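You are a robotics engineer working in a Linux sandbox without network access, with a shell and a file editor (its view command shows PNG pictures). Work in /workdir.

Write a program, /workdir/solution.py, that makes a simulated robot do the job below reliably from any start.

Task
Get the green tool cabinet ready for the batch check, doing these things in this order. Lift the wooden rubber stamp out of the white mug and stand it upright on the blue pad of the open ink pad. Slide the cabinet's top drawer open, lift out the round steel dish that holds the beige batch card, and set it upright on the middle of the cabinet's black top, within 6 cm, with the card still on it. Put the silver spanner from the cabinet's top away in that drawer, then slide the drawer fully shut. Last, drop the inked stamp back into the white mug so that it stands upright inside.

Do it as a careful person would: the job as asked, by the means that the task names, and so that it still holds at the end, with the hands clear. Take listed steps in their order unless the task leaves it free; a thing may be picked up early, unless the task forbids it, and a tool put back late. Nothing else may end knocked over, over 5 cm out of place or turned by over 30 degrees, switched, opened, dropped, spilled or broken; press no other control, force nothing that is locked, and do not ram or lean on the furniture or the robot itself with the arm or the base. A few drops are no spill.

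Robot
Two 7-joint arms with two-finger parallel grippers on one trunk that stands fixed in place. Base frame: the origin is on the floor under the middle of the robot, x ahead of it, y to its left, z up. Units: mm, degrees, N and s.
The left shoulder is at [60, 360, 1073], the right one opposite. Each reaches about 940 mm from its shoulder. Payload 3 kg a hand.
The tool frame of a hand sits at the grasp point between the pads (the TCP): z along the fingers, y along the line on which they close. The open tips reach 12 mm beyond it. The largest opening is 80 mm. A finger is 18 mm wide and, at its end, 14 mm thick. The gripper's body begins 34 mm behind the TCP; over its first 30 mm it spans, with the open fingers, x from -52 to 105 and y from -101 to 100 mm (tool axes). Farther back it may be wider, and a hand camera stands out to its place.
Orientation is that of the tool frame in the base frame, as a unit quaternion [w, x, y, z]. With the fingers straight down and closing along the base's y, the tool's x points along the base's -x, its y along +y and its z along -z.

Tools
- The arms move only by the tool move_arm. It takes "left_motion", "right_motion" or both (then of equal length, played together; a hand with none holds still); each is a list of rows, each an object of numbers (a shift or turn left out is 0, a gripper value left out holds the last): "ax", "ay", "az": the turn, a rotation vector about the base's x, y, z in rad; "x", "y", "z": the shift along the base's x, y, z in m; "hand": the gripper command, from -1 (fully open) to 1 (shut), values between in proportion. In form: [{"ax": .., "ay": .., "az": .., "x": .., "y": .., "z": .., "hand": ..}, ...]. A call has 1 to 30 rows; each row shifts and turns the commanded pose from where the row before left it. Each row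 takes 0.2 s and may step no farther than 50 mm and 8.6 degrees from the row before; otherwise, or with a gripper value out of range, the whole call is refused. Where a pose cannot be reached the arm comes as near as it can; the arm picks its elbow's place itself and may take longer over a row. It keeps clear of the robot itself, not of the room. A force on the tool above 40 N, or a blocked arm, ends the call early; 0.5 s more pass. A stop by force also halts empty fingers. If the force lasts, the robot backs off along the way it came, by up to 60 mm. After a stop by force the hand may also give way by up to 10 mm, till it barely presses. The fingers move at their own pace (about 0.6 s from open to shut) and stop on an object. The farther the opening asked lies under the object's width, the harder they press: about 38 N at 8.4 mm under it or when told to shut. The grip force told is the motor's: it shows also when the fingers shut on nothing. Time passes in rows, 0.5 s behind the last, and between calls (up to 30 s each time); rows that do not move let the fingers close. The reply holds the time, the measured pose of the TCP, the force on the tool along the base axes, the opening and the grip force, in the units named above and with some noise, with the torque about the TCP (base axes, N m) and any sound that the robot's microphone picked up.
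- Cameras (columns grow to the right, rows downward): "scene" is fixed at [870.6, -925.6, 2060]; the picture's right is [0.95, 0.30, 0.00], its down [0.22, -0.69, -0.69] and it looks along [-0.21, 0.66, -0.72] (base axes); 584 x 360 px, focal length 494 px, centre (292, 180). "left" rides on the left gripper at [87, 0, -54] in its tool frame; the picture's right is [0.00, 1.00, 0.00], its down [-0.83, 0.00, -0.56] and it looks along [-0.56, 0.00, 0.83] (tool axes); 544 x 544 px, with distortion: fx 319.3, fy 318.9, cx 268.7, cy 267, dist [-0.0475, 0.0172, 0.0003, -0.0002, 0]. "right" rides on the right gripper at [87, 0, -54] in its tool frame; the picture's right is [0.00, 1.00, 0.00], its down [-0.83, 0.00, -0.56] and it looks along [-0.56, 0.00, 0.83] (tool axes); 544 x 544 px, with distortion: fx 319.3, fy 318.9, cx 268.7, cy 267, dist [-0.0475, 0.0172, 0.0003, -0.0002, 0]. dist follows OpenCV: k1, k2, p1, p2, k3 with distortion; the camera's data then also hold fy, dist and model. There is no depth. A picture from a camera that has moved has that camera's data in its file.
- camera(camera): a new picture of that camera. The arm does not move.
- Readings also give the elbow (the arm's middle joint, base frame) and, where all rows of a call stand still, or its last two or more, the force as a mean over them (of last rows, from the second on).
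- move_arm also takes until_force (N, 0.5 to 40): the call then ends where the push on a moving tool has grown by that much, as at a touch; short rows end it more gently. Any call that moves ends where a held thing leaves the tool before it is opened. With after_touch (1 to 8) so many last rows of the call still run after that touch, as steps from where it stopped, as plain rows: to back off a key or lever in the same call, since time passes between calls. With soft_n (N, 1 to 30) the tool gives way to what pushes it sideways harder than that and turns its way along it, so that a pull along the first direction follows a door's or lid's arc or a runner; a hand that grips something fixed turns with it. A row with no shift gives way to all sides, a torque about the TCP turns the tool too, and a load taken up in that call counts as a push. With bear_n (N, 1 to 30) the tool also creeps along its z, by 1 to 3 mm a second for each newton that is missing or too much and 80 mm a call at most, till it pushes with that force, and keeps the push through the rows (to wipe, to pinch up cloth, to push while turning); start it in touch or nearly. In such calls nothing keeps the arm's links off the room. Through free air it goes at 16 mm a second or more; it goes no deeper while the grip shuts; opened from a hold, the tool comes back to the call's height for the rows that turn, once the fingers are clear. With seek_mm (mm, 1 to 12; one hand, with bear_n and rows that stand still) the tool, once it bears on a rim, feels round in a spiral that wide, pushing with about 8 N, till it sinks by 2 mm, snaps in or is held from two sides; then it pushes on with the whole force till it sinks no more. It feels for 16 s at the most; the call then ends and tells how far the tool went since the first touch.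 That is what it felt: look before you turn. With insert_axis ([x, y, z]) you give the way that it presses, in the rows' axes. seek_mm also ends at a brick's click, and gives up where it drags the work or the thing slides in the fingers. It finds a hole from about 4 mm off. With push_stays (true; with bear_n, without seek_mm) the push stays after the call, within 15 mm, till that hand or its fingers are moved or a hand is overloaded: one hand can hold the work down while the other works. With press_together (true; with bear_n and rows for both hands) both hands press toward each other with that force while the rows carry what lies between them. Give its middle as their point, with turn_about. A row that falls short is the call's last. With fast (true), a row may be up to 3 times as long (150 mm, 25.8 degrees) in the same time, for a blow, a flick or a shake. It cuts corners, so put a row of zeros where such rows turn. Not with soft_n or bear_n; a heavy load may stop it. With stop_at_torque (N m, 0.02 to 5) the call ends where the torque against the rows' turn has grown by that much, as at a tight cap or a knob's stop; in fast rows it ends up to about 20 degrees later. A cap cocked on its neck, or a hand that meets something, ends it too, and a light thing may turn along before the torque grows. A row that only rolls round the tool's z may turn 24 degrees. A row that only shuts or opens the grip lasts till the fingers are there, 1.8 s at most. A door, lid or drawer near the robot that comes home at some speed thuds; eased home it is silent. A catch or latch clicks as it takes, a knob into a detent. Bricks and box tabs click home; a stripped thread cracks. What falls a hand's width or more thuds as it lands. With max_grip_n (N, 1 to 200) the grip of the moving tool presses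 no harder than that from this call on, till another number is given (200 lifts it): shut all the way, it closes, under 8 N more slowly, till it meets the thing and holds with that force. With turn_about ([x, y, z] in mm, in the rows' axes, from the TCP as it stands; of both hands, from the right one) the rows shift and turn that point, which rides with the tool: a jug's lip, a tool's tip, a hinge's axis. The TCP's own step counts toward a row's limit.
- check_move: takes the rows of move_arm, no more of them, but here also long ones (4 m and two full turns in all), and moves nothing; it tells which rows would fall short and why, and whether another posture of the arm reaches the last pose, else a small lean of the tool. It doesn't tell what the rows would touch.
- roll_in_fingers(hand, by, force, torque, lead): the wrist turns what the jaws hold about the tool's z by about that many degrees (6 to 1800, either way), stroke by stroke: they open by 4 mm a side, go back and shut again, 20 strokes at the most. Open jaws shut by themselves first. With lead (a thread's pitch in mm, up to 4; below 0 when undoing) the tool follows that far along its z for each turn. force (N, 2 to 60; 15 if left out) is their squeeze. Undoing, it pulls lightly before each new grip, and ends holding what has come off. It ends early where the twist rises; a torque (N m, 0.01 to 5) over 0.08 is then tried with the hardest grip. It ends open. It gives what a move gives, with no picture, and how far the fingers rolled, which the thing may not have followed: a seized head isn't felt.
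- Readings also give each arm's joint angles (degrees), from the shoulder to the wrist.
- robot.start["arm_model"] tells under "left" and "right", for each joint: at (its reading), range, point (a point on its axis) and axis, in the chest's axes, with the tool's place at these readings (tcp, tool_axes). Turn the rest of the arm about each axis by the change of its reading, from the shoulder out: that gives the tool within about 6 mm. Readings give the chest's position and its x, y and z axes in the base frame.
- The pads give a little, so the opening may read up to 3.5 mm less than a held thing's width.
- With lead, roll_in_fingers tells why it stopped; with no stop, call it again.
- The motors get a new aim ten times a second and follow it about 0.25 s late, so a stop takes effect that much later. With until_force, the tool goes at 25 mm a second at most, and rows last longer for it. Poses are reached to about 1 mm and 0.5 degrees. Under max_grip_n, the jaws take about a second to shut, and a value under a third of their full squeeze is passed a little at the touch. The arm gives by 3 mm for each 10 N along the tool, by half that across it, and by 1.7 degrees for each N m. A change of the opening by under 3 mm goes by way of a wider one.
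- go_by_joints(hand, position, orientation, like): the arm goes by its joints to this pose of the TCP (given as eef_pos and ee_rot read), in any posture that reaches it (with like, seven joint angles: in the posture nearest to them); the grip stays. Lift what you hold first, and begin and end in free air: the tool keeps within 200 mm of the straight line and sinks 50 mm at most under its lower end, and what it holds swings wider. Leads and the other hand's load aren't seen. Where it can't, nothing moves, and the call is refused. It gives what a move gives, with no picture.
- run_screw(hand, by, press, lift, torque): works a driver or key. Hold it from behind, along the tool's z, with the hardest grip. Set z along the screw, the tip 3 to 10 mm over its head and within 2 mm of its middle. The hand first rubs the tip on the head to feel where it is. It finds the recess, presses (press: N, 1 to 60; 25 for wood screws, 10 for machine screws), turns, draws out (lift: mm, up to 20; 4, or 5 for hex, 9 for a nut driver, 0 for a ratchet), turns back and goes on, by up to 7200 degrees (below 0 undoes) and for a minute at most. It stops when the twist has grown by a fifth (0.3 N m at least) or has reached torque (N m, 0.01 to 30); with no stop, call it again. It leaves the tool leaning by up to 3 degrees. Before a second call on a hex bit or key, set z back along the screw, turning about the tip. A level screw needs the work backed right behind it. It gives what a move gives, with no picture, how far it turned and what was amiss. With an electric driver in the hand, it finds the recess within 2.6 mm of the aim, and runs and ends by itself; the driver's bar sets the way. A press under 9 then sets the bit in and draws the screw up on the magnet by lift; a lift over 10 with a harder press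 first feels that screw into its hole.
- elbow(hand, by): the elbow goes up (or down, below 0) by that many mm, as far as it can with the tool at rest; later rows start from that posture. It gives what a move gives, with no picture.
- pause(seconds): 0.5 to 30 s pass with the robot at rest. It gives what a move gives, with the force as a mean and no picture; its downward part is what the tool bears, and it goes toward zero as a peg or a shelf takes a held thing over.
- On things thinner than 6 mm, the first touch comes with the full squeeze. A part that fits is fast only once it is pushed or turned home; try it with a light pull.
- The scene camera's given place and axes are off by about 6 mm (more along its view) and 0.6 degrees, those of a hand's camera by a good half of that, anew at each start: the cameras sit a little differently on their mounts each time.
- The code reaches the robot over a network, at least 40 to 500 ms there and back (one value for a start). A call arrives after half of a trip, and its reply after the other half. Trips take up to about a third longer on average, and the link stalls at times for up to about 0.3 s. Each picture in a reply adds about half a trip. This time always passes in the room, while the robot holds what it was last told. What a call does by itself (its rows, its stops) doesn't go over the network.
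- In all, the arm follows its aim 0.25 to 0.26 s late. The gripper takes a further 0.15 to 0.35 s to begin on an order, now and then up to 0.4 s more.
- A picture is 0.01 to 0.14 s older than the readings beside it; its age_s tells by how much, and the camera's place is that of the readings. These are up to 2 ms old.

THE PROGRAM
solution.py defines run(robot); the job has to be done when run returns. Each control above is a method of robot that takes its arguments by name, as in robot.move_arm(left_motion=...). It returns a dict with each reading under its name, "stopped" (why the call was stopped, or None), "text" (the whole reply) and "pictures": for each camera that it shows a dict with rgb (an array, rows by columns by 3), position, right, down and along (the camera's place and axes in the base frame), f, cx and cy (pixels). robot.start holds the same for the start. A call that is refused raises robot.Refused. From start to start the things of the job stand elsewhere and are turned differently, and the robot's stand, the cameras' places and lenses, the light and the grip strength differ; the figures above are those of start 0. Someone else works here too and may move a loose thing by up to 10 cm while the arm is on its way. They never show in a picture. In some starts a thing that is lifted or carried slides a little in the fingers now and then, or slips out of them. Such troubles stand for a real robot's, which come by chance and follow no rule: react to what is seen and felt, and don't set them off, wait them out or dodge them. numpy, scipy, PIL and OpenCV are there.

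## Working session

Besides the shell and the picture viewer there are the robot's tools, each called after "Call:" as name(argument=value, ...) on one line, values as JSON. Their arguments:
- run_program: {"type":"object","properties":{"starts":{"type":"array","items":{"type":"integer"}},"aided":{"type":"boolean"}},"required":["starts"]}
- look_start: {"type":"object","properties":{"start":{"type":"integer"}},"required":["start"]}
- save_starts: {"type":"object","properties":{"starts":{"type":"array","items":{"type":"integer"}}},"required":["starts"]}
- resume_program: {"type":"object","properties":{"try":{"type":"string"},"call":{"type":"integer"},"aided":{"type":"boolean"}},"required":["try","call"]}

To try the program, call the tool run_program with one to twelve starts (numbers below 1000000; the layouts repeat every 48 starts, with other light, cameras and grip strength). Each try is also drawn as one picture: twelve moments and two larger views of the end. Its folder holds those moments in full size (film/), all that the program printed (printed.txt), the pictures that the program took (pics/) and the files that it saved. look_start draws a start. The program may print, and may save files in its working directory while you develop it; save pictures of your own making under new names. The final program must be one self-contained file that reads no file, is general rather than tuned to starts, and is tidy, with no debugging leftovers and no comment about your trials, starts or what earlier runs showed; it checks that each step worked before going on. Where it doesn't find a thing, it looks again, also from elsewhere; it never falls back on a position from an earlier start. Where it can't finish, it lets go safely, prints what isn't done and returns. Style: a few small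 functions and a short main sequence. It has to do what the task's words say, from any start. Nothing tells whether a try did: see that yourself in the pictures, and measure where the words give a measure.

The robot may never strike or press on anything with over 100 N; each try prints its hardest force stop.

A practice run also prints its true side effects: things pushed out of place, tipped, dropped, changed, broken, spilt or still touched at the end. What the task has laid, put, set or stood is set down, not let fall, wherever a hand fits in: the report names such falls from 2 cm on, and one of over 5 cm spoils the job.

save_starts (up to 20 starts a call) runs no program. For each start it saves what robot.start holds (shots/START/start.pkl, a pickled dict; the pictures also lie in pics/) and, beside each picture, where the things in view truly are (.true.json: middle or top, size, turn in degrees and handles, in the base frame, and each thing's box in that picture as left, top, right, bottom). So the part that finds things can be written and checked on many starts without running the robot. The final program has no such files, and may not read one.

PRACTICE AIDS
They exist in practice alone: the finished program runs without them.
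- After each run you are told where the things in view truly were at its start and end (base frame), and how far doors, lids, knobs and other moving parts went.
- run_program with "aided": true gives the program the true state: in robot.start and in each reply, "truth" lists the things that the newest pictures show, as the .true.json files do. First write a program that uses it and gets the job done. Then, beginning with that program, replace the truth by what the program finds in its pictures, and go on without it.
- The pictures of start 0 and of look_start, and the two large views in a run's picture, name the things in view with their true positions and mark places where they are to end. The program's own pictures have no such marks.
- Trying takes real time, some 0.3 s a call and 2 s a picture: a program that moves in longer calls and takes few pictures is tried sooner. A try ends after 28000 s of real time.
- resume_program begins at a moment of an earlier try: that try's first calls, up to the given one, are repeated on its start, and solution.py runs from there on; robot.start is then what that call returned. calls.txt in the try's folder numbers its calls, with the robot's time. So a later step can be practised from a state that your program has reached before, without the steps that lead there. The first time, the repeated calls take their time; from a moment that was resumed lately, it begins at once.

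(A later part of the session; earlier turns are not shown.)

```bash
cd /workdir && cmp solution.py dev/pure_v1.py; echo "cmp rc $?"; cat src/a_head.py src/c_arm.py
```

```text
cmp rc 0
"""Get the tool cabinet ready for the batch check.

Lengths are in mm, angles in degrees.  Poses are 4 x 4 matrices in the cabinet's frame: the origin
is on the floor under the middle of the top, x points to the wall, y to the left and z up.  A
thing's own origin is the middle of its foot.
"""
from collections import namedtuple
from itertools import islice, product

import cv2
import numpy as np
from scipy.optimize import minimize
from scipy.spatial.transform import Rotation

# The cabinet
TOP, RIM, RAIL, FLOOR = 960, 972, 931, 852      # heights: mat, its rim, the top's underside, drawer floor
MAT = np.array([220, 330])                      # half sizes of the black mat
FACE, WALL = -230, 238                          # x of the cabinet's front and of the wall behind it
LIP, PULL, PULL_TOP = -262, 916, 928            # the pull: x of its lip when shut, its middle and top height
INSIDE_FRONT, INSIDE_SIDE = -210, 300
AJAR, TRAVEL = 170, 365                         # how far the drawer is drawn by its pull, and in all

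# The things
KNOB, MUG_FLOOR, MUG_HEIGHT, PAD_HEIGHT, CARD_HEIGHT = 62, 4, 80, 14, 14


class Failed(Exception):
    """A step that can't be finished."""


# ------------------------------------------------------------------------------------- geometry

def at(x=0, y=0, z=0, yaw=0):
    pose = turn("z", yaw)
    pose[:3, 3] = x, y, z
    return pose


def turn(axis, angle):
    pose = np.eye(4)
    pose[:3, :3] = Rotation.from_euler(axis, angle, degrees=True).as_matrix()
    return pose


def hand_down(azimuth=0, lean=0, roll=0):
    """Fingers down, leaning toward the azimuth; at roll 0 the camera is on the low, near side."""
    return turn("z", azimuth) @ turn("y", 180 - lean) @ turn("z", roll)


def shifted(poses, by):
    poses = np.array(poses)
    poses[..., :3, 3] += by
    return poses


def raised(pose, height):
    return shifted(pose, [0, 0, height - pose[2, 3]])


def placed(poses, points):
    """Points given in the frame of each pose, in the outer frame."""
    return np.asarray(points, float) @ np.swapaxes(poses[..., :3, :3], -1, -2) + poses[..., None, :3, 3]


def yaw_of(pose):
    return np.degrees(np.arctan2(pose[1, 0], pose[0, 0]))


def gap(a, b):
    return np.linalg.norm(a[:3, 3] - b[:3, 3])


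def change(a, b):
    """How far apart two poses of a small thing are, its turn included."""
    return gap(a, b) + 25 * np.linalg.norm(a[:3, :3] - b[:3, :3])


def unit(v):
    return v / np.linalg.norm(v, axis=-1, keepdims=True)


def grid(*axes):
    return np.array(list(product(*axes)), float)


def ring(radius, z=0, count=16):
    a = np.arange(count) * 2 * np.pi / count
    return np.c_[radius * np.cos(a), radius * np.sin(a), np.full(count, z)]


def box(x0, x1, y0, y1, z0, z1):
    return (x0 + x1) / 2, (y0 + y1) / 2, (z0 + z1) / 2, (x1 - x0) / 2, (y1 - y0) / 2, (z1 - z0) / 2, 0


def cylinder(centre, radius, z0, z1):
    return centre[0], centre[1], (z0 + z1) / 2, 0, 0, (z1 - z0) / 2, radius


def clearance(points, solids):
    """Distance of each set of points (..., n, 3) from the nearest solid; below 0 inside one."""
    x, y, z = np.ascontiguousarray(np.moveaxis(points, -1, 0), np.float32)
    least = np.full(points.shape[:-2], np.inf)
    for cx, cy, cz, hx, hy, hz, radius in np.array(solids, np.float32):
        dx, dy, dz = abs(x - cx) - hx, abs(y - cy) - hy, abs(z - cz) - hz
        side = np.sqrt(dx.clip(0) ** 2 + dy.clip(0) ** 2) + np.maximum(dx, dy).clip(None, 0) - radius
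        distance = np.sqrt(side.clip(0) ** 2 + dz.clip(0) ** 2) + np.maximum(side, dz).clip(None, 0)
        least = np.minimum(least, distance.min(-1))
    return least


# ----------------------------------------------------------------------------------------- arms

HAND = np.vstack([
    grid([-19, 19], np.linspace(-100, 100, 9), [-34]), grid([-26, 26], np.linspace(-100, 100, 5), [-65, -95]),
    grid([-52], [-15, 15], [-45, -83]), grid([72, 109], [-15, 15], [-49, -83]), [[45, 0, -76]],
    ring(45, -105, 8), ring(60, -135, 8), ring(48, -170, 8)])
STRETCH = 719                                   # shoulder to wrist with the elbow straight
HIGH = 1220                                     # above this height the hands travel freely


def fingers(opening):
    """Points on the outside of the two fingers."""
    profile = (0, 11), (7, 11), (14.5, 11), (0, 2), (14.5, 2), (0, -6), (14.5, -6), (20, -16), (0, -26), (26, -26)
    return np.array([[x, side * (opening / 2 + y), z] for x, side, (y, z) in product((-9, 0, 9), (-1, 1), profile)])


class Arm:
    """One arm, moved by poses in the cabinet's frame."""

    def __init__(self, robot, name, cabinet):
        self.robot, self.name, self.side = robot, name, 1 if name == "left" else -1
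        self.reply, self.parked = robot.start, False
        self.cabinet, self.aim = np.eye(4), tool_pose(robot.start, name)
        self.refer_to(cabinet)

    def refer_to(self, cabinet):
        self.cabinet, self.aim = cabinet, np.linalg.inv(cabinet) @ self.cabinet @ self.aim
        self.shoulder = placed(np.linalg.inv(cabinet), [[60, 360 * self.side, 1073]])[0]

    def read(self, what):
        return self.reply[f"{self.name}_{what}"]

    def pose(self):
        return np.linalg.inv(self.cabinet) @ tool_pose(self.reply, self.name)

    def wrist(self, poses):
        """For tool poses: the wrist's place, the reach to spare, and the angle of the last joint."""
        x, z = poses[..., :3, 0], poses[..., :3, 2]
        out = poses[..., :3, 3] - 207 * z - self.shoulder
        across = unit(out - (out * z).sum(-1, keepdims=True) * z)
        out = out - 88 * across
        roll = np.degrees(np.arctan2(-(x * np.cross(z, across)).sum(-1), -(x * across).sum(-1)))
        return self.shoulder + out, STRETCH - np.linalg.norm(out, axis=-1), (225 - self.side * roll) % 360 - 225

    def slack(self, poses):
        """How far (mm or degrees) the poses are from the limits of the arm."""
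        _, spare, roll = self.wrist(poses)
        return np.minimum.reduce([spare, STRETCH - spare - 300, 110 - roll, roll + 200])

    def body(self, poses):
        """Points on the outside of the hand, the wrist and the forearm."""
        wrist = self.wrist(poses)[0]
        back = unit(self.shoulder - wrist)
        aside = unit(np.cross(back, [0, 0, 1]))
        under = [wrist + a * back + b * aside - [0, 0, 58] for a in (0, 70, 140) for b in (-80, -27, 27, 80)]
        return np.concatenate([placed(poses, HAND), np.stack(under, -2)], -2)

    def within_reach(self, pose):
        """The pose, drawn toward the shoulder as far as the reach asks."""
        while self.wrist(pose)[1] < 4:
            pose = shifted(pose, 2 * unit((self.shoulder - pose[:3, 3]) * [1, 1, 0]))
        return pose

    def rows(self, poses, steps, swing=8):
        rows, last = [], self.aim
        for pose, step in zip(poses, np.broadcast_to(steps, len(poses))):
            shift = pose[:3, 3] - last[:3, 3]
            spin = Rotation.from_matrix(pose[:3, :3] @ last[:3, :3].T).as_rotvec()
            count = int(max(np.linalg.norm(shift) / step, np.degrees(np.linalg.norm(spin)) / swing)) + 1
            values = np.r_[self.cabinet[:3, :3] @ shift / 1000, self.cabinet[:3, :3] @ spin] / count
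            rows += [dict(zip(("x", "y", "z", "ax", "ay", "az"), values.tolist()))] * count
            last = pose
        return rows

    def can_move(self, *poses):
        rows = self.rows(poses, 1000, swing=170)
        return "fall short" not in self.robot.check_move(**{self.name + "_motion": rows})["text"]

    def move(self, *poses, step=45, **options):
        """Go through the poses in straight lines; False if the arm stopped or fell short."""
        rows, self.parked = self.rows(poses, step), False
        for first in range(0, len(rows), 30):
            self.reply = self.robot.move_arm(**{self.name + "_motion": rows[first:first + 30]}, **options)
            if self.reply["stopped"] or "out of reach" in self.reply["text"]:
                self.aim = self.pose()
                return False
        self.aim = poses[-1]
        return True

    def ease_to(self, pose, force, *via):
        """Go the last bit slowly, making up for the arm's own error; returns the way left at a touch."""
        way, self.aim = [self.aim, *via], self.pose()
        way.append(shifted(pose, (way[-1] - pose)[:3, 3] * 20 / max(gap(way[-1], pose), 20)))
        self.move(*way, pose, step=[6] * len(way) + [3], until_force=force)
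        return gap(self.pose(), pose)

    def grip(self, opening):
        """Set the fingers; returns the width of what they hold."""
        for _ in range(3):
            self.reply = self.robot.move_arm(**{self.name + "_motion": [{"hand": 1 - opening / 40}]})
            if not self.reply["stopped"]:
                break
            self.aim = self.pose()
            self.move(shifted(self.aim, [0, 0, 1]))
        return self.holds()

    def straddle(self, pose, opening):
        """Ease the open fingers round a thing; if their backs brush against something, narrow them and go on."""
        left = self.ease_to(pose, 4)
        if 2.5 < left < 12:
            self.grip(opening - 5)
            left = self.ease_to(pose, 4)
        return left < 4.5

    def holds(self):
        return self.read("opening") if self.read("finger_force") > 8 else 0

    def in_the_open(self, pose):
        """The pose, kept well off the wall and within reach."""
        return self.within_reach(shifted(pose, [min(WALL - 160 - pose[0, 3], 0), 0, 0]))

    def off_the_wall(self, pose):
        """The pose, moved as far as it takes to keep the wrist off the wall and within reach."""
        return self.within_reach(shifted(pose, [min(WALL - 30 - self.body(pose)[:, 0].max(), 0), 0, 0]))

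    def rise(self):
        if self.aim[2, 3] < HIGH - 1:
            self.move(self.in_the_open(raised(self.aim, HIGH)))

    def fly(self, pose):
        """Take the empty hand to a high pose, and the arm to its plain elbow-up posture."""
        self.rise()
        pose = self.in_the_open(pose)
        ends = np.array([self.aim[:3, 3], pose[:3, 3]]) - self.shoulder
        swing = unit(unit(ends).sum(0)) * np.linalg.norm(ends, axis=1).mean() + self.shoulder
        if swing[0] > WALL - 130 and gap(self.aim, pose) > 200:     # in one swing it would come near the wall
            self.fly(shifted(pose, (ends[0] - ends[1]) / 2))
        wrist, _, roll = self.wrist(pose)
        out = self.cabinet[:3, :3] @ (wrist - self.shoulder)
        goal = self.cabinet @ pose
        try:
            self.reply = self.robot.go_by_joints(
                hand=self.name, position=goal[:3, 3].tolist(),
                orientation=np.roll(Rotation.from_matrix(goal[:3, :3]).as_quat(), 1).tolist(),
                like=[float(-self.side * np.degrees(np.arctan2(out[1], out[0]))), 20, 0, 80, 0, 80, float(roll)])
        except self.robot.Refused:
            return self.can_move(pose) and self.move(pose)
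        self.aim, self.parked = self.pose() if self.reply["stopped"] else pose, False
        return not self.reply["stopped"]

    def lookout(self, target, azimuth):
        """A high pose from which the camera, facing about that way, has a point in the middle of its clear view."""
        spot = self.in_the_open(at(*target[:2], 1370, azimuth) @ at(-230) @ hand_down())[:3, 3]
        x, y, z = target - spot
        lean = np.clip(np.degrees(np.arctan2(np.hypot(x, y) + 87, 54 - z)) - 26, 0, 40)
        return at(*spot) @ hand_down(np.degrees(np.arctan2(y, x)), lean)

    def glide(self, goal, via):
        """Take the hand by way of a point to a pose, turning it the way round that the wrist allows."""
        start, spin = self.aim, Rotation.from_matrix((goal @ np.linalg.inv(self.aim))[:3, :3])
        twist = (np.degrees(2 * np.arctan2(*spin.as_quat()[2:])) + 180) % 360 - 180
        swing = (Rotation.from_euler("z", -twist, degrees=True) * spin).as_rotvec()
        paths = []
        for angle in (twist, twist - 360 * np.sign(twist)):
            times = np.linspace(0, 1, 3 + 2 * int(max(abs(angle), 60 * np.linalg.norm(swing)) / 48))
            path = np.array([at(yaw=angle * t) for t in times])
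            path[:, :3, :3] = path[:, :3, :3] @ Rotation.from_rotvec(times[:, None] * swing).as_matrix() @ start[:3, :3]
            path[:, :3, 3] = np.transpose([np.interp(times, (0, 0.5, 1), xs) for xs in zip(start[:3, 3], via, goal[:3, 3])])
            paths.append(path)
        path = min(paths, key=lambda poses: abs(np.diff(self.wrist(poses)[2])).sum())
        keep = self.in_the_open if abs(twist) + 60 * np.linalg.norm(swing) > 30 else self.within_reach
        return self.move(*map(keep, path[1:-1]), goal, step=30)

    def park(self):
        if not self.parked:
            azimuth = 25 * self.side - yaw_of(self.cabinet)
            self.parked = self.fly(at(*self.shoulder[:2], 1350, azimuth) @ at(480) @ hand_down())


def tool_pose(reply, hand):
    """A hand's measured pose in the base frame."""
    pose = at(*reply[hand + "_eef_pos"])
    pose[:3, :3] = Rotation.from_quat(np.roll(reply[hand + "_ee_rot"], -1)).as_matrix()
    return pose
```

```bash
cd /workdir && cat src/b_eyes.py
```

```text
# --------------------------------------------------------------------------------------- seeing
# A shape is a table of points on a thing's edges: x, y, z, the outward normal, the colour on the
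# inner side, and whether the point counts only while it lies on the silhouette.

DARK, BRIGHT, GREY, BLUE, WOOD, CARD = range(6)
FINGER_TIPS = 0.22                              # the slope of the ray under which the fingers hide a hand's view


def colour_maps(rgb, mat):
    """How much each pixel is of each colour, judged against the colour of the black mat."""
    def above(value, limit, blur):
        return ((value - limit) / blur + 0.5).clip(0, 1)

    r, g, b = np.moveaxis(np.log((rgb + 4) / (mat + 4)), -1, 0)
    light, green = np.exp((r + g + b) / 3), above(g - (r + b) / 2, 0.15, 0.14)
    wood = above(r - g, 0.18, 0.1) * above(r - b, 0.4, 0.24)
    card = above(r - b, 0.17, 0.14) * above(light, 2, 1) * (1 - wood) * (1 - green)
    plain = 1 - np.max([green, above(b - r, 0.2, 0.2), wood], 0)
    return np.float32([plain * above(-light, -1.9, 1), plain * (1 - card) * above(light, 2, 1.4),
                       plain * above(-abs(light - 1.8), -0.6, 0.4), above(b - r, 0.55, 0.5) * (1 - green),
                       wood * above(g - r, -0.72, 0.1), card])


def edge(points, normals, colour, smooth=0, apart=0):
    points, normals = np.broadcast_arrays(np.array(points, float), unit(np.array(normals, float)))
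    return np.c_[points, normals, np.tile([colour, smooth, apart], (len(points), 1))]


def rectangle(half_x, half_y, z, colour, step):
    xs, ys = (np.linspace(-half, half, 4 * round(half / step) + 1)[1::2] for half in (half_x, half_y))
    return np.vstack([edge(grid(xs, [s * half_y], [z]), [0, s, 0], colour) for s in (-1, 1)]
                     + [edge(grid([s * half_x], ys, [z]), [s, 0, 0], colour) for s in (-1, 1)])


def circle(radius, z, colour, count, outward=1, x=0):
    return edge(ring(radius, z, count) + [x, 0, 0], ring(outward, 0, count), colour)


def turned(profile, colour, count):
    """A surface turned on a lathe, through points (radius, height) from the bottom up."""
    slopes = np.gradient(np.array(profile, float), axis=0)
    return np.vstack([edge(ring(radius, z, count), ring(up, -out, count), colour, 1)
                      for (radius, z), (out, up) in zip(profile, slopes)])


def block(half, z, colour):
    """The twelve rounded edges of a block."""
    edges = []
    for axis, a, b, angle in product(range(3), (-1, 1), (-1, 1), np.radians([15, 45, 75])):
        normal, (long, wide, high) = np.array([0, a * np.cos(angle), b * np.sin(angle)]), np.roll(half, -axis)
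        points = grid(np.linspace(-long, long, round(long / 3) + 1)[1:-1], [a * (wide - 2)], [b * (high - 2)])
        edges.append(edge(np.roll(points + 2 * normal, axis, 1) + [0, 0, z], np.roll(normal, axis), colour, 1))
    return np.vstack(edges)


def mug_shape():
    handle = []
    for angle in np.radians(range(-60, 61, 15)):
        out = np.array([np.cos(angle), 0, np.sin(angle)])
        normals = ring(1, count=12)[:, :2] @ [out, [0, 1, 0]]
        handle.append(edge([45, 0, 48] + out * [28, 0, 24] + normals * [3, 6.5, 3], normals, BRIGHT, 1))
    wall = turned([(35, 0), (39, 1), (41.5, 4), (42.5, 10), (42.5, 25), (42.5, 40), (42.5, 55)], BRIGHT, 36)
    return np.vstack([circle(40.8, 79, BRIGHT, 54), wall, *handle])


def spanner_shape():
    shaft = [edge([[x, s * (7.6 + x / 70), 3.5] for x in range(-54, 55, 9)], [0, s, 0], BRIGHT) for s in (-1, 1)]
    return np.vstack([*shaft, circle(15.5, 3, BRIGHT, 12, x=73)[[2, 3, 4, 8, 9, 10]], edge([[68, 0, 3]], [1, 0, 0], BRIGHT),
                      circle(11.5, 7, BRIGHT, 10, x=-76)[2:9], circle(6.5, 8, BRIGHT, 4, -1, x=-76)])


def dish_shape():
    card = rectangle(63.7, 38.3, CARD_HEIGHT, CARD, 6)
    return np.vstack([card[np.hypot(card[:, 0], card[:, 1]) > 54], circle(55.3, 35, DARK, 36, -1)])


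BASE = np.array([30, 14.6, 8.1])                # half sizes of the stamp's block
STAMP_HANDLE = [(7.3, 17), (7, 26), (6.4, 35), (10, 45), (14.2, 54), (15.7, 61), (14.2, 67), (10.5, 71.5), (6, 74), (1, 75)]
STAMP_PARTS = [np.vstack([grid(*[(-half, half) for half in BASE - 3 + extra]) for extra in 3 * np.eye(3)]) + [0, 0, 9.5],
               *[np.vstack([ring(*point) for point in part]) for part in (STAMP_HANDLE[:3], STAMP_HANDLE[2:])]]


def stamp_shape():
    return np.vstack([block(BASE, 9.5, WOOD), turned(STAMP_HANDLE[1:], WOOD, 18)])


def pad_shape():
    return np.vstack([rectangle(50.5, 31.5, 0, BLUE, 8), *[edge(grid(range(-36, 37, 18), [0], [-4]), [0, -1, 0], GREY, apart=y) for y in (58, 82)]])


def rim_shape(eye):
    """Where the mat ends, seen from a point: the near parts of the rim hide a strip of it."""
    shape = rectangle(*MAT, TOP, DARK, 25)
    shape[((eye - shape[:, :3]) * shape[:, 3:6]).sum(1) > 0, 2] = RIM - 3
    return shape


# For each thing: its shape; a colour that shows within some mm of its axis at some height; the step
# between the turns tried; the least match; and the ways it can rest.
Looks = namedtuple("Looks", "shape colour spread height step least rests")
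LOOKS = {"dish": Looks(dish_shape(), CARD, 42, CARD_HEIGHT, 10, 0.3, [at()]),
         "mug": Looks(mug_shape(), BRIGHT, 24, 45, 20, 0.35, [at()]),
         "pad": Looks(pad_shape(), BLUE, 30, 0, 10, 0.35, [at(z=PAD_HEIGHT)]),
         "spanner": Looks(spanner_shape(), BRIGHT, 0, 4, 6, 0.48, [at()]),
         "stamp": Looks(stamp_shape(), WOOD, 0, KNOB, 15, 0.5,
                        [at(), at(z=16) @ turn("x", 89), at(z=35.4) @ turn("y", 108)])}
FINGER_EDGES = np.vstack([edge([*grid([7.7], [s * 49.8], range(-1, 12, 2)), *grid(range(-7, 6, 2), [s * 49], [-4.5])],
                               [0, s, 0], DARK) for s in (-1, 1)])


def climb(score, pose, steps, pivot=0):
    """The best pose near a given one, and its score.  The steps say what may change: shifts along x and y,
    a turn about z, a shift along z, turns about x and y; the turns are about a point on the pose's z axis."""
    centre = (pose @ [0, 0, pivot, 1])[:3]

    def changed(by):
        by, spin = np.r_[by, np.zeros(6 - len(by))], np.eye(4)
        spin[:3, :3] = Rotation.from_rotvec(np.radians(by[[4, 5, 2]])).as_matrix()
        return shifted(spin @ shifted(pose, -centre), centre + by[[0, 1, 3]])

    simplex = np.vstack([np.zeros(len(steps)), np.diag(steps)])
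    found = minimize(lambda by: -score(changed(by)[None])[0], simplex[0], method="Nelder-Mead",
                     options=dict(initial_simplex=simplex, xatol=0.1, fatol=1e-3, maxfev=80 * len(steps)))
    return changed(found.x), -found.fun


def camera_pose(picture):
    return np.vstack([np.column_stack([picture[key] for key in ("right", "down", "along", "position")]), [0, 0, 0, 1]])


class View:
    """A picture freed of distortion and sorted into colours, and the pose of its camera."""

    def __init__(self, picture, pose):
        self.pose = pose
        self.lens = np.array([[picture["f"], 0, picture["cx"]], [0, picture.get("fy", picture["f"]), picture["cy"]], [0, 0, 1]])
        self.rgb = cv2.GaussianBlur(np.float32(cv2.undistort(picture["rgb"], self.lens, picture.get("dist"))), (0, 0), 0.6)
        rows, columns = np.indices(self.rgb.shape[:2])
        self.rays = np.float32(np.dstack([columns, rows, np.ones_like(rows)]) @ np.linalg.inv(self.lens).T)
        self.clear = self.rays[..., 1] < (FINGER_TIPS if "dist" in picture else 1)

    def balance(self, where=True):
        """Take the darker of the colourless pixels in some part of the picture for the mat's black."""
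        logs = np.log(self.rgb + 4)
        grey = (np.ptp(logs, axis=2) < 0.35) & (logs[..., 1] - logs[..., 0] < 0.1)
        grey &= where if (grey & where).sum() > 3000 else True
        grey &= logs.mean(2) < np.percentile(logs.mean(2)[grey], 10) + 0.5
        self.maps = colour_maps(self.rgb, np.median(self.rgb[grey], 0))

    def ground(self, height):
        """For each pixel, x and y of what it shows if that lies at this height."""
        rays = np.moveaxis(self.rays @ self.pose[:3, :3].T, -1, 0)
        return self.pose[:2, 3, None, None] + rays[:2] * (height - self.pose[2, 3]) / rays[2].clip(None, -1e-3)

    def share(self, points):
        """The share of the points that lie in the clear part of the picture."""
        x, y, depth = placed(np.linalg.inv(self.pose), points).T
        return np.mean((abs(x) < 0.84 * depth) & (y > -0.84 * depth) & (y < FINGER_TIPS * depth))

    def cover(self, pose, *parts):
        """The pixels that some convex parts of a thing take up."""
        canvas = np.zeros(self.clear.shape, np.uint8)
        for points in parts:
            seen = placed(np.linalg.inv(self.pose) @ pose, points) @ self.lens.T
            cv2.fillConvexPoly(canvas, cv2.convexHull(np.int32(8 * seen[:, :2] / seen[:, 2:].clip(20))), 1, shift=3)
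        return canvas.view(bool)

    def stamp_matcher(self, near, visible):
        """A function that tells for poses of the stamp how well its silhouette fills the wood in the picture;
        covering white, which may be its label, costs less than covering anything else."""
        wood = self.maps[WOOD] * visible
        label = cv2.morphologyEx(self.maps[[WOOD, BRIGHT, CARD]].max(0), cv2.MORPH_CLOSE, np.ones((5, 5))) * visible - wood
        total = wood[self.cover(near, grid((-60, 60), (-60, 60), (-25, 100)))].sum() + 30
        gain = 2 * wood - visible + 0.7 * label
        return lambda poses: np.array([gain[self.cover(pose, *STAMP_PARTS)].sum() / total for pose in poses])

    def matcher(self, shape, width, near, visible):
        """A function that tells for many poses how well the shape's edges lie on those in the picture."""
        pixel = max(np.linalg.norm(near - self.pose[:3, 3]), 60) / self.lens[0, 0]
        width, height = max(width, 1.1 * pixel), len(self.clear)
        colours, layer = np.unique(shape[:, 6].astype(int), return_inverse=True)
        sheet = np.float32(np.vstack([np.where(visible, cv2.GaussianBlur(self.maps[colour], (0, 0), width / pixel), np.nan)
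                                      for colour in colours]))
        points, normals, smooth = np.float32(shape[:, :3]), np.float32(shape[:, 3:6]), np.float32(shape[:, 7])
        probes = np.float32(np.c_[np.vstack([points + s * (width + shape[:, 8:]) * normals for s in (-1, 1)]), np.ones(2 * len(shape))])

        def match(poses):
            seen = np.linalg.inv(self.pose) @ poses
            u, v, depth = np.moveaxis(np.float32(self.lens @ seen[:, :3]) @ probes.T, 1, 0)
            u, v = u / depth.clip(1), v / depth.clip(1)
            u[(v < 0) | (v > height - 1)] = -9
            values = cv2.remap(sheet, u, v + np.float32(np.tile(layer * height, 2)), cv2.INTER_LINEAR, borderValue=np.nan)
            contrast = np.nan_to_num(values[:, :len(shape)] - values[:, len(shape):])
            eye = np.float32(np.linalg.inv(seen)[:, :3, 3])
            facing = (eye @ normals.T - (points * normals).sum(1)) / np.linalg.norm(eye - points.mean(0), axis=1)[:, None]
            weights = np.exp(-smooth * (facing / 0.22) ** 2)
            return (weights * contrast).sum(1) / weights.sum(1) / 0.68
        return lambda poses: np.concatenate([match(poses[first:first + 500]) for first in range(0, len(poses), 500)])

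    def search(self, looks, rest, visible, region, hint):
        """The best pose, with its match, of a thing that rests in a given way somewhere in a region."""
        key = (rest @ [0, 0, looks.height, 1])[:3]
        x, y = self.ground(key[2])
        hits = visible & region(x, y) & (self.maps[looks.colour] > 0.5)
        if hits.sum() < 20:
            return None, 0
        around = grid(*[range(-looks.spread, looks.spread + 1, 6)] * 2) @ [1, 1j]
        spots = np.unique(np.unique(6 * np.round((x[hits] + 1j * y[hits]) / 6))[:, None] + around[abs(around) <= looks.spread])
        turns = np.array([at(yaw=yaw) @ shifted(rest, -key * [1, 1, 0]) for yaw in range(0, 360, looks.step)])
        spots = np.c_[spots.real, spots.imag, np.zeros(len(spots))]
        rough = self.matcher(looks.shape, 4, np.median(spots, 0) + [0, 0, key[2]], visible)
        scores = np.array([rough(shifted(np.tile(pose, (len(spots), 1, 1)), spots)) for pose in turns])
        best = scores.max(1)
        peaks = np.argsort(-best * (best >= np.maximum(np.roll(best, 1), np.roll(best, -1))))[:3]
        seeds = [shifted(turns[i], spots[scores[i].argmax()]) for i in peaks]
        seeds += [hint] if hint is not None and np.allclose(hint[2], rest[2], atol=0.5) else []
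        fine = self.matcher(looks.shape, 1.3, seeds[0][:3, 3], visible)
        fits = [climb(fine, climb(rough, seed, [3, 3, 5], looks.height)[0], [1.5, 1.5, 2], looks.height) for seed in seeds]
        if looks.colour == WOOD:
            fits = [(pose, self.stamp_matcher(pose, visible)([pose])[0]) for pose, _ in fits]
        return max(((pose, (score + likeness(pose, hint)) * region(*(pose @ [0, 0, looks.height, 1])[:2]))
                    for pose, score in fits), key=lambda fit: fit[1])

    def search_stamp(self, wood, support):
        """The best pose, with its match, of a stamp that rests anyhow, its lowest point at about some height."""
        x, y = (np.median(values[wood]) for values in self.ground(support + 25))
        seeds = np.array([at(x, y, support + 25, yaw) @ turn(axis, tilt) @ at(z=-30)
                          for yaw, axis, tilt in product(range(0, 360, 30), "xy", (15, 50, 80, 105))])
        match = self.stamp_matcher(at(x, y, support - 10), self.clear)

        def score_of(poses):
            return match(poses) - ((placed(poses, np.vstack(STAMP_PARTS))[..., 2].min(1) - support) / 45) ** 2

        fits = [climb(score_of, seeds[i], [4, 4, 12, 4, 12, 12], 30) for i in np.argsort(-match(seeds))[:4]]
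        return climb(score_of, max(fits, key=lambda fit: fit[1])[0], [2, 2, 5, 2, 5, 5], 30)


def likeness(pose, hint):
    """The credit that a fit gets for agreeing with where the thing was last."""
    return 0 if hint is None else 0.04 * (gap(pose, hint) < 15) + 0.02 * (gap(pose, hint) < 110) * (pose * hint)[:3, :3].sum()


def camera_mount(start, hand):
    """How a hand's camera really sits, told by where its picture shows the open fingers."""
    picture = start["pictures"][hand]
    view, tool = View(picture, np.eye(4)), np.linalg.inv(camera_pose(picture)) @ tool_pose(start, hand)
    view.maps = -np.log(view.rgb.mean(2) + 4)[None]
    match = view.matcher(FINGER_EDGES, 0.7, tool[:3, 3], True)
    shifts = np.array([at(*by) for by in grid(range(-9, 10), range(-9, 10), range(-14, 15, 2))])
    shift = shifts[match(shifts @ tool).argmax()]
    return np.linalg.inv(climb(lambda poses: match(poses @ tool), shift, [0.5, 0.5, 0.3, 1])[0])


def fit_cabinet(views, pose, widths):
    for width in widths:
        matches = [view.matcher(rim_shape((np.linalg.inv(pose) @ view.pose)[:3, 3]), width, pose[:3, 3] + [0, 0, TOP], view.clear)
                   for view in views]
        pose, score = climb(lambda poses: sum(match(poses) for match in matches), pose, [width, width, width / 5])
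    return pose, score


class Eyes:
    """Finds the cabinet, and with the hands' cameras the things on and in it."""

    def __init__(self, robot, room):
        self.robot, self.room = robot, room
        self.mounts = {"scene": np.eye(4), **{hand: camera_mount(robot.start, hand) for hand in ("left", "right")}}
        views = [self.base_view(camera, picture) for camera, picture in robot.start["pictures"].items()]
        poses = np.array([at(x, y, 0, yaw) for x, y, yaw in grid(range(450, 1101, 25), range(-700, 701, 25), range(-75, 76, 5))])
        scores = sum(view.matcher(rectangle(*MAT, TOP + 6, DARK, 60), 20, [800, 0, TOP], view.clear)(poses) for view in views)
        self.cabinet = fit_cabinet(views, poses[scores.argmax()], (20, 10))[0]

    def base_view(self, camera, picture):
        view = View(picture, camera_pose(picture) @ self.mounts[camera])
        view.balance()
        return view

    def picture(self, hand):
        return self.robot.camera(camera=hand)["pictures"][hand]

    def align(self, hand):
        """Fit the cabinet closely to a hand's view of its top; False if that shows too little of it."""
        pose, score = fit_cabinet([self.base_view(hand, self.picture(hand))], self.cabinet, (15, 5, 2))
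        if score > 0.5:
            self.cabinet = pose
        return score > 0.5

    def view(self, hand):
        picture = self.picture(hand)
        view = View(picture, np.linalg.inv(self.cabinet) @ camera_pose(picture) @ self.mounts[hand])
        view.balance(on_mat(*view.ground(TOP)) & view.clear)
        return view

    def places(self, view, name, things):
        """Where to search for a thing: how it may rest, what of the picture shows that, the region, a weight."""
        out, visible = self.room.drawer, view.clear.copy()
        if name != "stamp":
            visible &= cv2.dilate(view.maps[WOOD], np.ones((9, 9))) < 0.5
            for other in {"dish", "mug"} & set(things) - {name}:
                visible &= ~view.cover(things[other], LOOKS[other].shape[:, :3])
        elif "mug" in things:
            mouth = view.cover(things["mug"], ring(41, MUG_HEIGHT))
            yield at(z=TOP + MUG_FLOOR), visible & mouth, over(things["mug"], 15, 15), 1.15
            visible &= ~mouth
        for rest in LOOKS[name].rests:
            if name == "stamp" and "pad" in things:
                yield shifted(rest, [0, 0, TOP + PAD_HEIGHT]), visible, over(things["pad"], 58, 40), 1
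                yield shifted(rest, [0, 0, TOP]), visible, lambda x, y: on_mat(x, y) & ~over(things["pad"], 68, 50)(x, y), 1
            else:
                yield shifted(rest, [0, 0, TOP]), visible, on_mat, 1
        if out > 50 and name in ("dish", "spanner"):
            x, y = view.ground(PULL_TOP)
            opening = (x > INSIDE_FRONT - out) & (abs(y) < INSIDE_SIDE) & (np.maximum(x, view.ground(RIM)[0]) < FACE)
            yield at(z=FLOOR), visible & opening, lambda x, y: abs(y) < INSIDE_SIDE, 1

    def odd_rests(self, view):
        """Fits, with their weights, of a stamp that leans on something or is caught on the mug."""
        wood = (view.maps[WOOD] > 0.5) & view.clear & over(at(), *MAT + 25)(*view.ground(TOP + 25))
        mug = self.room.things.get("mug", at(2000))
        if (wood & ~view.cover(mug, ring(44, MUG_HEIGHT))).sum() < 0.25 * wood.sum() + 100:
            return []
        fits = [view.search_stamp(wood, support) for support in (TOP, TOP + MUG_HEIGHT - 30, TOP + MUG_HEIGHT)]
        return [(pose, score, 0.95 - gap(pose, view.pose) / 5000) for pose, score in fits
                if pose is fits[0][0] or gap(pose, mug @ at(z=70)) < 65]

    def survey(self, view, *wanted, **held):
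        """Note the poses of the wanted things, and of any other that has moved; returns the names of those seen."""
        things, seen = self.room.things, set()
        for name in (name for name in LOOKS if name not in held):
            fits = [(*view.search(LOOKS[name], *place, things.get(name)), weight)
                    for *place, weight in self.places(view, name, {**things, **held})]
            if name == "stamp" and name in wanted and max(score * weight for _, score, weight in fits) < 0.9:
                fits += self.odd_rests(view)
            pose, score, weight = max(fits, key=lambda fit: fit[1] * fit[2])
            if name == "stamp" and score > 0 and pose[2, 3] == TOP + MUG_FLOOR:
                pose = at(*pose[:3, 3])                 # only the round knob shows in the mug
            score *= score > 0 and weight * view.share(placed(pose, LOOKS[name].shape[:, :3])) ** 2
            log("   see", name, round(score, 2), pose, name in wanted)
            if score > LOOKS[name].least + 0.1 * (name not in wanted):
                seen.add(name)
                if name in wanted or name not in things or gap(pose, things[name]) > 12:
                    things[name] = pose
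        return seen

    def stamp_in_hand(self, view, expected):
        """The pose of the held stamp, which may have turned or tilted in the fingers."""
        match, knob = view.stamp_matcher(expected, np.ones_like(view.clear)), expected @ [0, 0, KNOB, 1]

        def score_of(poses):
            moved, tilted = (poses @ [0, 0, KNOB, 1] - knob) / 60, poses[:, :, 2] - expected[:, 2]
            return match(poses) - (moved ** 2 + 0.6 * tilted ** 2).sum(1) + 0.015 * (poses[:, :, 0] @ expected[:, 0] - 1)

        seeds = [climb(score_of, expected @ at(yaw=yaw), [2, 2, 15, 2, 8, 8], KNOB) for yaw in (0, -45, 45, 90)]
        pose, score = climb(score_of, max(seeds, key=lambda seed: seed[1])[0], [1, 1, 4, 1, 2, 2], KNOB)
        log('   held', round(score, 2), pose)
        return pose if score > 0.5 else expected


def over(pose, half_x, half_y):
    """A test for whether points lie over a rectangle."""
    (a, b, _, x0), (c, d, _, y0) = pose[:2]
    return lambda x, y: (abs(a * (x - x0) + c * (y - y0)) < half_x) & (abs(b * (x - x0) + d * (y - y0)) < half_y)


on_mat = over(at(), *MAT)
```

```bash
cd /workdir && cat src/d_plan.py
```

```text
# ------------------------------------------------------------------------------------- planning

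class Kind:
    """How a thing is handled: its grips with their costs, its outline, and the fingers' settings."""

    def __init__(self, grips, outline, opening, width, sag, carry, hub=0):
        self.grips = np.array([grip for grip, _ in grips])
        self.costs = np.array([cost for _, cost in grips], float)
        self.outline, self.opening, self.width = outline, opening, width
        self.sag = sag                                  # how far it may hang lower than thought
        self.carry, self.hub = carry, hub               # the height at which a point on its axis is carried


def tip_depth(lean):
    """How far the lowest corner of a leaning finger lies under the grasp point."""
    return 11 * np.cos(np.radians(lean)) + 9 * np.sin(np.radians(lean))


STAMP_OUTLINE = np.vstack([grid([-31, 0, 31], [-16, 16], [3, 19]), ring(16, KNOB, 4), [[0, 0, 78]]])
KINDS = {
    "stamp": Kind([(at(z=KNOB) @ hand_down(azimuth, lean) @ at(-min(lean / 5, 6), 0, -6.5, roll),
                    0.25 * lean + 2 * (roll and lean > 30))
                   for azimuth, lean, roll in grid(range(0, 360, 15), range(0, 57, 8), (0, 180))],
                  STAMP_OUTLINE, opening=38, width=(24, 33), sag=14, carry=1116, hub=KNOB),
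    "fallen stamp": Kind([(at(z=KNOB - 1) @ hand_down(azimuth + side, lean) @ at(0, 0, -5, roll + skew), (abs(side) + abs(skew)) / 4)
                          for azimuth, side, lean, roll, skew
                          in grid(range(0, 360, 90), (0, -13, 13), range(45, 136, 15), (0, 180), (0, -27, 27))],
                         STAMP_OUTLINE, opening=39, width=(24, 34), sag=14, carry=1116, hub=KNOB),
    "dish": Kind([(at(yaw=angle) @ at(y=48, z=17) @ turn("x", -16) @ at(z=tip_depth(lean))
                   @ hand_down(azimuth, lean, roll), 0.2 * lean)
                  for angle, azimuth, lean, roll in grid(range(0, 360, 15), (0, 180), (0, 15, 30, 42), (0, 180))
                  if lean or not azimuth],
                 np.vstack([ring(55, 35), ring(45, 3), grid([-64, 0, 64], [-38, 38], [CARD_HEIGHT])]),
                 opening=24, width=(0.5, 8), sag=26, carry=1070),
    "spanner": Kind([(at(x=along, z=2 + tip_depth(lean)) @ hand_down(azimuth, lean, roll), 0.2 * abs(along) + 0.4 * lean)
                     for along, azimuth, lean, roll in grid(range(-48, 37, 12), (0, 180), (0, 12, 25), (0, 180))
                     if lean or not azimuth],
                    grid(np.linspace(-87, 87, 7), [-13, 13], [4]), opening=26, width=(6, 16), sag=22, carry=1070)}
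# What the things take up: upright cylinders by the middle of their top and their radius; for the stamp, balls.
BULK = {"mug": [(0, 0, 80, 44), (62, 0, 72, 14)], "dish": [(0, 0, 35, 56), (0, 0, 15, 74)],
        "stamp": [(x, 0, 10, 16) for x in (-18, 0, 18)] + [(0, 0, 30, 8), (0, 0, 45, 11), (0, 0, KNOB, 16)],
        "pad": [(x, y, z, 42) for x in (-22, 22) for y, z in ((0, 2), (72, -7))],
        "spanner": [(x, 0, 7, 8.5) for x in range(-54, 55, 12)] + [(-76, 0, 9, 12), (73, 0, 9, 16)]}
POKES = np.array([at(z=2 + tip_depth(lean)) @ hand_down(azimuth, lean, roll)
                  for azimuth, lean, roll in grid(range(0, 360, 30), (0, 45), (0, 180)) if lean or not roll])
TIGHT, AMPLE = -3, 22                           # the least room that may still do, and more than enough


class Room:
    """What is known of the cabinet: where the things are and how far the drawer is out."""

    def __init__(self):
        self.things, self.drawer = {}, 0.0

    def kind(self, name):
        return KINDS["fallen stamp" if name == "stamp" and not upright(self.things[name]) else name]

    def rest(self, name):
        """The way in which a thing rests now."""
        return min(all_rests(name), key=lambda rest: np.linalg.norm(rest[2, :3] - self.things[name][2, :3]))

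    def in_mug(self, poses):
        off = poses[..., :3, 3] - self.things["mug"][:3, 3]
        return (np.linalg.norm(off[..., :2], axis=-1) < 25) & (off[..., 2] < MUG_HEIGHT - 15)

    def surfaces(self):
        return [box(FACE, -FACE, -340, 340, RAIL, TOP), box(LIP - self.drawer, -FACE, -313, 313, 0, FLOOR),
                box(WALL, 2000, -3000, 3000, 0, 3000)]

    def edges(self):
        """The mat's rim and the drawer's walls."""
        solids = [box(LIP - self.drawer, INSIDE_FRONT - self.drawer, -313, 313, 800, PULL_TOP)]
        for s in (-1, 1):
            solids += [box(*sorted([s * MAT[0], -s * FACE]), -340, 340, RAIL, RIM),
                       box(FACE, -FACE, *sorted([s * MAT[1], s * 340]), RAIL, RIM),
                       box(INSIDE_FRONT - self.drawer, 0, *sorted([s * INSIDE_SIDE, s * 320]), 800, PULL_TOP)]
        return solids

    def bulk(self, but=()):
        """The things, as upright cylinders."""
        tops = [(placed(pose, [point])[0] + [0, 0, radius * (name == "stamp")], radius)
                for name, pose in self.things.items() if name not in but for *point, radius in BULK[name]]
        return [cylinder(top, radius, (FLOOR if top[2] < RAIL else TOP) - 20, top[2]) for top, radius in tops]

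    def obstacles(self, but=()):
        return self.edges() + self.bulk(but)

    def slide(self, to):
        """Note that the drawer, with what lies in it, has moved."""
        for name, pose in self.things.items():
            if pose[2, 3] < RAIL:
                self.things[name] = shifted(pose, [self.drawer - to, 0, 0])
        self.drawer = to

    def ways(self, name, poses):
        """For each pose of a thing, the shifts that take it out from under the top or out of the mug and up to
        its carrying height; the stamp rises away from a near edge."""
        kind, ways = self.kind(name), np.zeros((len(poses), 4, 3))
        under = placed(poses, kind.outline)[..., 0].max(-1) - FACE + 10
        ways[:, 2:, 0] = -np.where(poses[:, 2, 3] < RAIL, under.clip(0), 0)[:, None]
        ways[:, 1:3, 2] = 24
        if name == "stamp":
            ways[:, 2, 2] += 62 * self.in_mug(poses)
            inward = poses[:, :3, 3].clip([-110, -200, 0], [WALL, 200, HIGH]) - poses[:, :3, 3]
            room = clearance(poses[:, None, :3, 3] + inward[:, None] * [[0.5], [1]], self.bulk(["stamp", "pad"]))
            ways[:, 3] = inward * (room[:, None] > 60)
        ways[:, 3, 2] = np.maximum(kind.carry - poses[:, 2, 3] - kind.hub * poses[:, 2, 2], ways[:, 2, 2])
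        return ways

    def ease(self, arm, name, poses, grips):
        """The least room (to the arm's limits and to the obstacles) with the thing at each of the
        poses in each of the grips, on the whole way up from there; below -100 where that can't work."""
        if len(poses) > 1 and len(poses) * len(grips) > 2000:
            return np.vstack([self.ease(arm, name, half, grips) for half in np.array_split(poses, 2)])
        ways = self.ways(name, poses)
        ways = np.concatenate([ways, ways[:, 2:].mean(1, keepdims=True)], 1)
        tools = shifted(np.repeat((poses[:, None] @ grips)[:, :, None], 5, 2), ways[:, None])
        inside = np.broadcast_to(self.in_mug(poses)[:, None] & (name == "stamp"), tools.shape[:2])
        lean = np.degrees(np.arccos(-tools[:, :, 0, 2, 2].clip(-1, 1)))
        ease = np.minimum(arm.slack(tools[:, :, :3]).min(-1), np.where(inside, 30 - 0.56 * lean, 2 * (70 - lean))).clip(None, AMPLE)
        good = ease > TIGHT
        tools = tools[good]
        body = clearance(arm.body(tools), self.obstacles([name]) + self.surfaces()).min(-1)
        tips = placed(tools[:, :3], fingers(self.kind(name).opening))
        room = np.where(inside[good], AMPLE, clearance(tips, self.obstacles([name])).min(-1))
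        room = np.minimum(2 * room + 3, 12 * clearance(tips[:, 0], self.surfaces()) + 8)
        ease[good] = np.minimum.reduce([ease[good], body, np.maximum(room, room / 5)])
        return ease - 30 * (ease <= 0) - 100 * (ease <= TIGHT)

    def roomy(self, arms, name):
        return any(self.ease(arm, name, self.things[name][None], self.kind(name).grips).max() > 9 for arm in arms)

    def best_goals(self, arm, name, grips, goals):
        """For each grip: the worth of the best of the goals, and that goal."""
        poses, costs = goals
        worth = self.ease(arm, name, poses, grips) - costs[:, None]
        return worth.max(0), poses[worth.argmax(0)]

    def plan(self, arms, name, goals, missed):
        """The worth, arm and grip of the best way to take a thing to one of the goals; grips near
        poses of the hand that have missed it are worth less."""
        kind, plans = self.kind(name), []
        costs = kind.costs + [sum(20 * (change(self.things[name] @ grip, miss) < 20) for miss in missed) for grip in kind.grips]
        for arm in arms:
            take = self.ease(arm, name, self.things[name][None], kind.grips)[0]
            good = np.flatnonzero(take > -100)
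            if len(good):
                put = self.best_goals(arm, name, kind.grips[good], goals)[0]
                worth = np.minimum(take[good], put) + 0.2 * (take[good] + put) - costs[good]
                plans.append((worth.max(), arm, kind.grips[good[worth.argmax()]]))
        return max(plans, key=lambda plan: plan[0], default=(-np.inf, None, None))

    def free(self, name, poses, costs, margin):
        """Those of the poses at which the thing touches nothing; a tight place costs more."""
        room = clearance(placed(poses, KINDS[name].outline), self.obstacles([name]))
        if room.max() <= 3:
            raise Failed(f"there is no room for the {name}")
        return poses[room > 3], (costs + (margin - room).clip(0))[room > 3]

    def anywhere(self, arms, name, rests):
        """Roomy places on the top, handy for both arms, with the thing resting in one of the given ways."""
        spots = grid(range(-120, 121, 30), range(-210, 211, 30), [TOP + 5])
        room = clearance(spots[:, None], self.obstacles([name]))
        reach = np.sort([np.linalg.norm(spots - arm.shoulder, axis=1) for arm in arms], 0)
        order = np.argsort(0.7 * reach[1] + 0.3 * reach[0] - 2.5 * room.clip(None, 130) + 1000 * (room < 45))
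        chosen = []
        for spot in spots[order]:
            if len(chosen) < 6 and all(np.linalg.norm(spot - other) > 50 for other in chosen):
                chosen.append(spot)
        poses = np.array([at(x, y, TOP, yaw) @ rest for x, y, _ in chosen for yaw in range(0, 360, 30) for rest in rests])
        return self.free(name, poses, np.zeros(len(poses)), 20)

    def spare(self, arms, name):
        """Places for setting a thing down anyhow, if possible upright."""
        poses, costs = self.anywhere(arms, name, all_rests(name))
        return poses, costs + 10 * (poses[:, 2, 2] < 0.9)

    def standing(self, arms):
        """Places for standing the stamp up; from a slight tilt it settles by itself."""
        tilts = [at()] + [at(z=10) @ turn("y", angle) for angle in (-18, 18)] + [at(z=2) @ turn("x", angle) for angle in (-9, 9)]
        poses, costs = self.anywhere(arms, "stamp", tilts)
        return poses, costs + 3 * (poses[:, 2, 2] < 0.999)

    def on_pad(self):
        shifts = grid((-11, 0, 11), (-6, 0, 6), (-8, 0, 8, 172, 180, 188))
        off = abs(shifts[:, 0]) * 0.5 + abs(shifts[:, 1]) + abs((shifts[:, 2] + 90) % 180 - 90) * 0.7
        return np.array([self.things["pad"] @ at(x, y, 0, yaw) for x, y, yaw in shifts])[off < 12], off[off < 12]

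    def stamp_on_pad(self):
        stamp = np.linalg.inv(self.things["pad"]) @ self.things["stamp"]
        return upright(stamp) and (abs(placed(stamp, STAMP_OUTLINE)[:, :2]) < [52, 33]).all()

    def stamp_in_mug(self):
        stamp = self.things["stamp"]
        return upright(stamp) and self.in_mug(stamp) and stamp[2, 3] < TOP + 20

    def into_mug(self):
        return np.array([at(*self.things["mug"][:2, 3], TOP + MUG_FLOOR, yaw) for yaw in range(0, 360, 15)]), np.zeros(24)

    def on_middle(self):
        spots = np.vstack([[[0, 0, 0]], ring(20, count=6), ring(40, count=8)])
        poses = np.array([at(x, y, TOP, yaw) for x, y, _ in spots for yaw in range(0, 360, 20)])
        return self.free("dish", poses, 0.25 * np.hypot(poses[:, 0, 3], poses[:, 1, 3]), 15)

    def into_drawer(self, name="spanner", heights=(0, 15, 40)):
        """Places in the open part of the drawer; where the hand doesn't fit in, a little over its floor."""
        middle = (INSIDE_FRONT - self.drawer + FACE) / 2
        spots = grid((-45, 0), (-160, -80, 0, 80, 160), heights, range(0, 360, 30))
        poses = np.array([at(middle + x, y, FLOOR + z, yaw) for x, y, z, yaw in spots])
        clear = placed(poses, KINDS[name].outline)[..., 0].max(1) < FACE - 10
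        return self.free(name, poses[clear], abs(spots[clear, :3]) @ [0.05, 0.01, 0.7], 12)

    def hooks(self):
        """Ways to draw the dish out from under the top with shut fingers: their first poses, costs, and the stroke."""
        x, y, z = self.things["dish"][:3, 3]
        starts = np.array([at(x - 34, y, FLOOR + tip + tip_depth(lean)) @ hand_down(0, lean, roll)
                           for tip, lean, roll in grid((19, 25), (0, 15, 30, 45), (0, 180))])
        return [(starts, 0, np.array([-stroke, 0, 0])) for stroke in (80, 60, 45, 30) if z < RAIL and x - stroke > FACE - 95]

    def nudges(self, arms, name):
        """Likewise for pushing the spanner or the fallen stamp; those that leave it handiest come first."""
        pose, kind, others, nudges = self.things[name], self.kind(name), self.obstacles([name]), []
        points, surface = np.array(BULK[name])[:, :3], FLOOR if pose[2, 3] < RAIL else TOP
        for way, aside in grid(range(0, 360, 30), (0, -0.6, 0.6)):
            frame = at(*placed(pose, points).mean(0)[:2], surface, yaw_of(pose) + way)
            x, y, _ = placed(np.linalg.inv(frame) @ pose, points).T
            after = frame @ at(55 - 50 * abs(aside), yaw=-45 * aside) @ np.linalg.inv(frame) @ pose
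            line = aside * (abs(y).max() + 14)
            if clearance(placed(after, points), others) < 14 or (abs(aside) and abs(line) < 20):
                continue
            starts = np.array([frame @ at(x[abs(y - line).argsort()[:2]].min() - back, line) @ POKES for back in range(6, 56, 2)])
            tips = placed(starts, fingers(0))
            room = np.minimum.reduce([clearance(tips, self.obstacles())]
                                     + [clearance(tips + on * frame[:3, 0], others) for on in (15, 30, 45)])
            back = (room.clip(None, 4) - 0.1 * np.arange(len(room))[:, None]).argmax(0), np.arange(len(POKES))
            ease = max(self.ease(arm, name, after[None], kind.grips).max() for arm in arms)
            if room[back].max() > -1:
                costs = 4 * (4 - room[back]).clip(0) + 100 * (room[back] < -1) + back[0] / 2
                worth = min(ease, 15) - 4 * abs(aside) - 8 * (way % 90 > 0) - costs.min() / 3
                nudges.append((worth, starts[back], costs, 62 * frame[:3, 0]))
        return [nudge[1:] for nudge in sorted(nudges, key=lambda nudge: -nudge[0])]

    def halfway(self, arms, name, goals):
        """Free places from which one of the arms can take the thing on to the goals."""
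        kind, (poses, costs) = self.kind(name), self.anywhere(arms, name, [self.rest(name)])
        if self.things[name][2, 3] < RAIL:
            poses, costs = map(np.concatenate, zip((poses, costs), self.into_drawer(name, [0])))
        onward = np.full(len(poses), -200.0)
        for arm in arms:
            take = self.ease(arm, name, poses, kind.grips)
            good = take.max(0) > 0
            if good.any():
                put = self.best_goals(arm, name, kind.grips[good], goals)[0]
                worth = np.minimum(take[:, good], put) - kind.costs[good]
                onward = np.maximum(onward, worth.max(1))
        return poses, costs + (AMPLE - 5 - onward).clip(0) + [100 * (change(pose, self.things[name]) < 25) for pose in poses]

    def via(self, name, start, end):
        """A point by which to carry a thing, so that it passes neither over other things nor near an edge."""
        vias = np.vstack([[(start + end) / 2], grid(range(-300, 121, 30), range(-270, 271, 45), [end[2]])])
        times = np.linspace(0, 1, 8)[:, None, None]
        points = np.concatenate([start + times * (vias - start), vias + times * (end - vias)]) * [1, 1, 0] + [0, 0, TOP + 5]
        room = np.minimum.reduce([clearance(points[:, :, None], self.bulk([name])) + 30, MAT[1] - abs(points[..., 1]),
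                                  points[..., 0] + MAT[0] + self.drawer])
        lengths = np.linalg.norm([vias - start, end - vias], axis=2)
        return vias[(lengths * (1 + (90 - room).clip(0).reshape(2, 8, -1).mean(1) / 12)).sum(0).argmin()]


def all_rests(name):
    return [rest @ turn("z", flip) for rest in LOOKS[name].rests for flip in (0, 180)]


def upright(pose):
    return pose[2, 2] > 0.95
```

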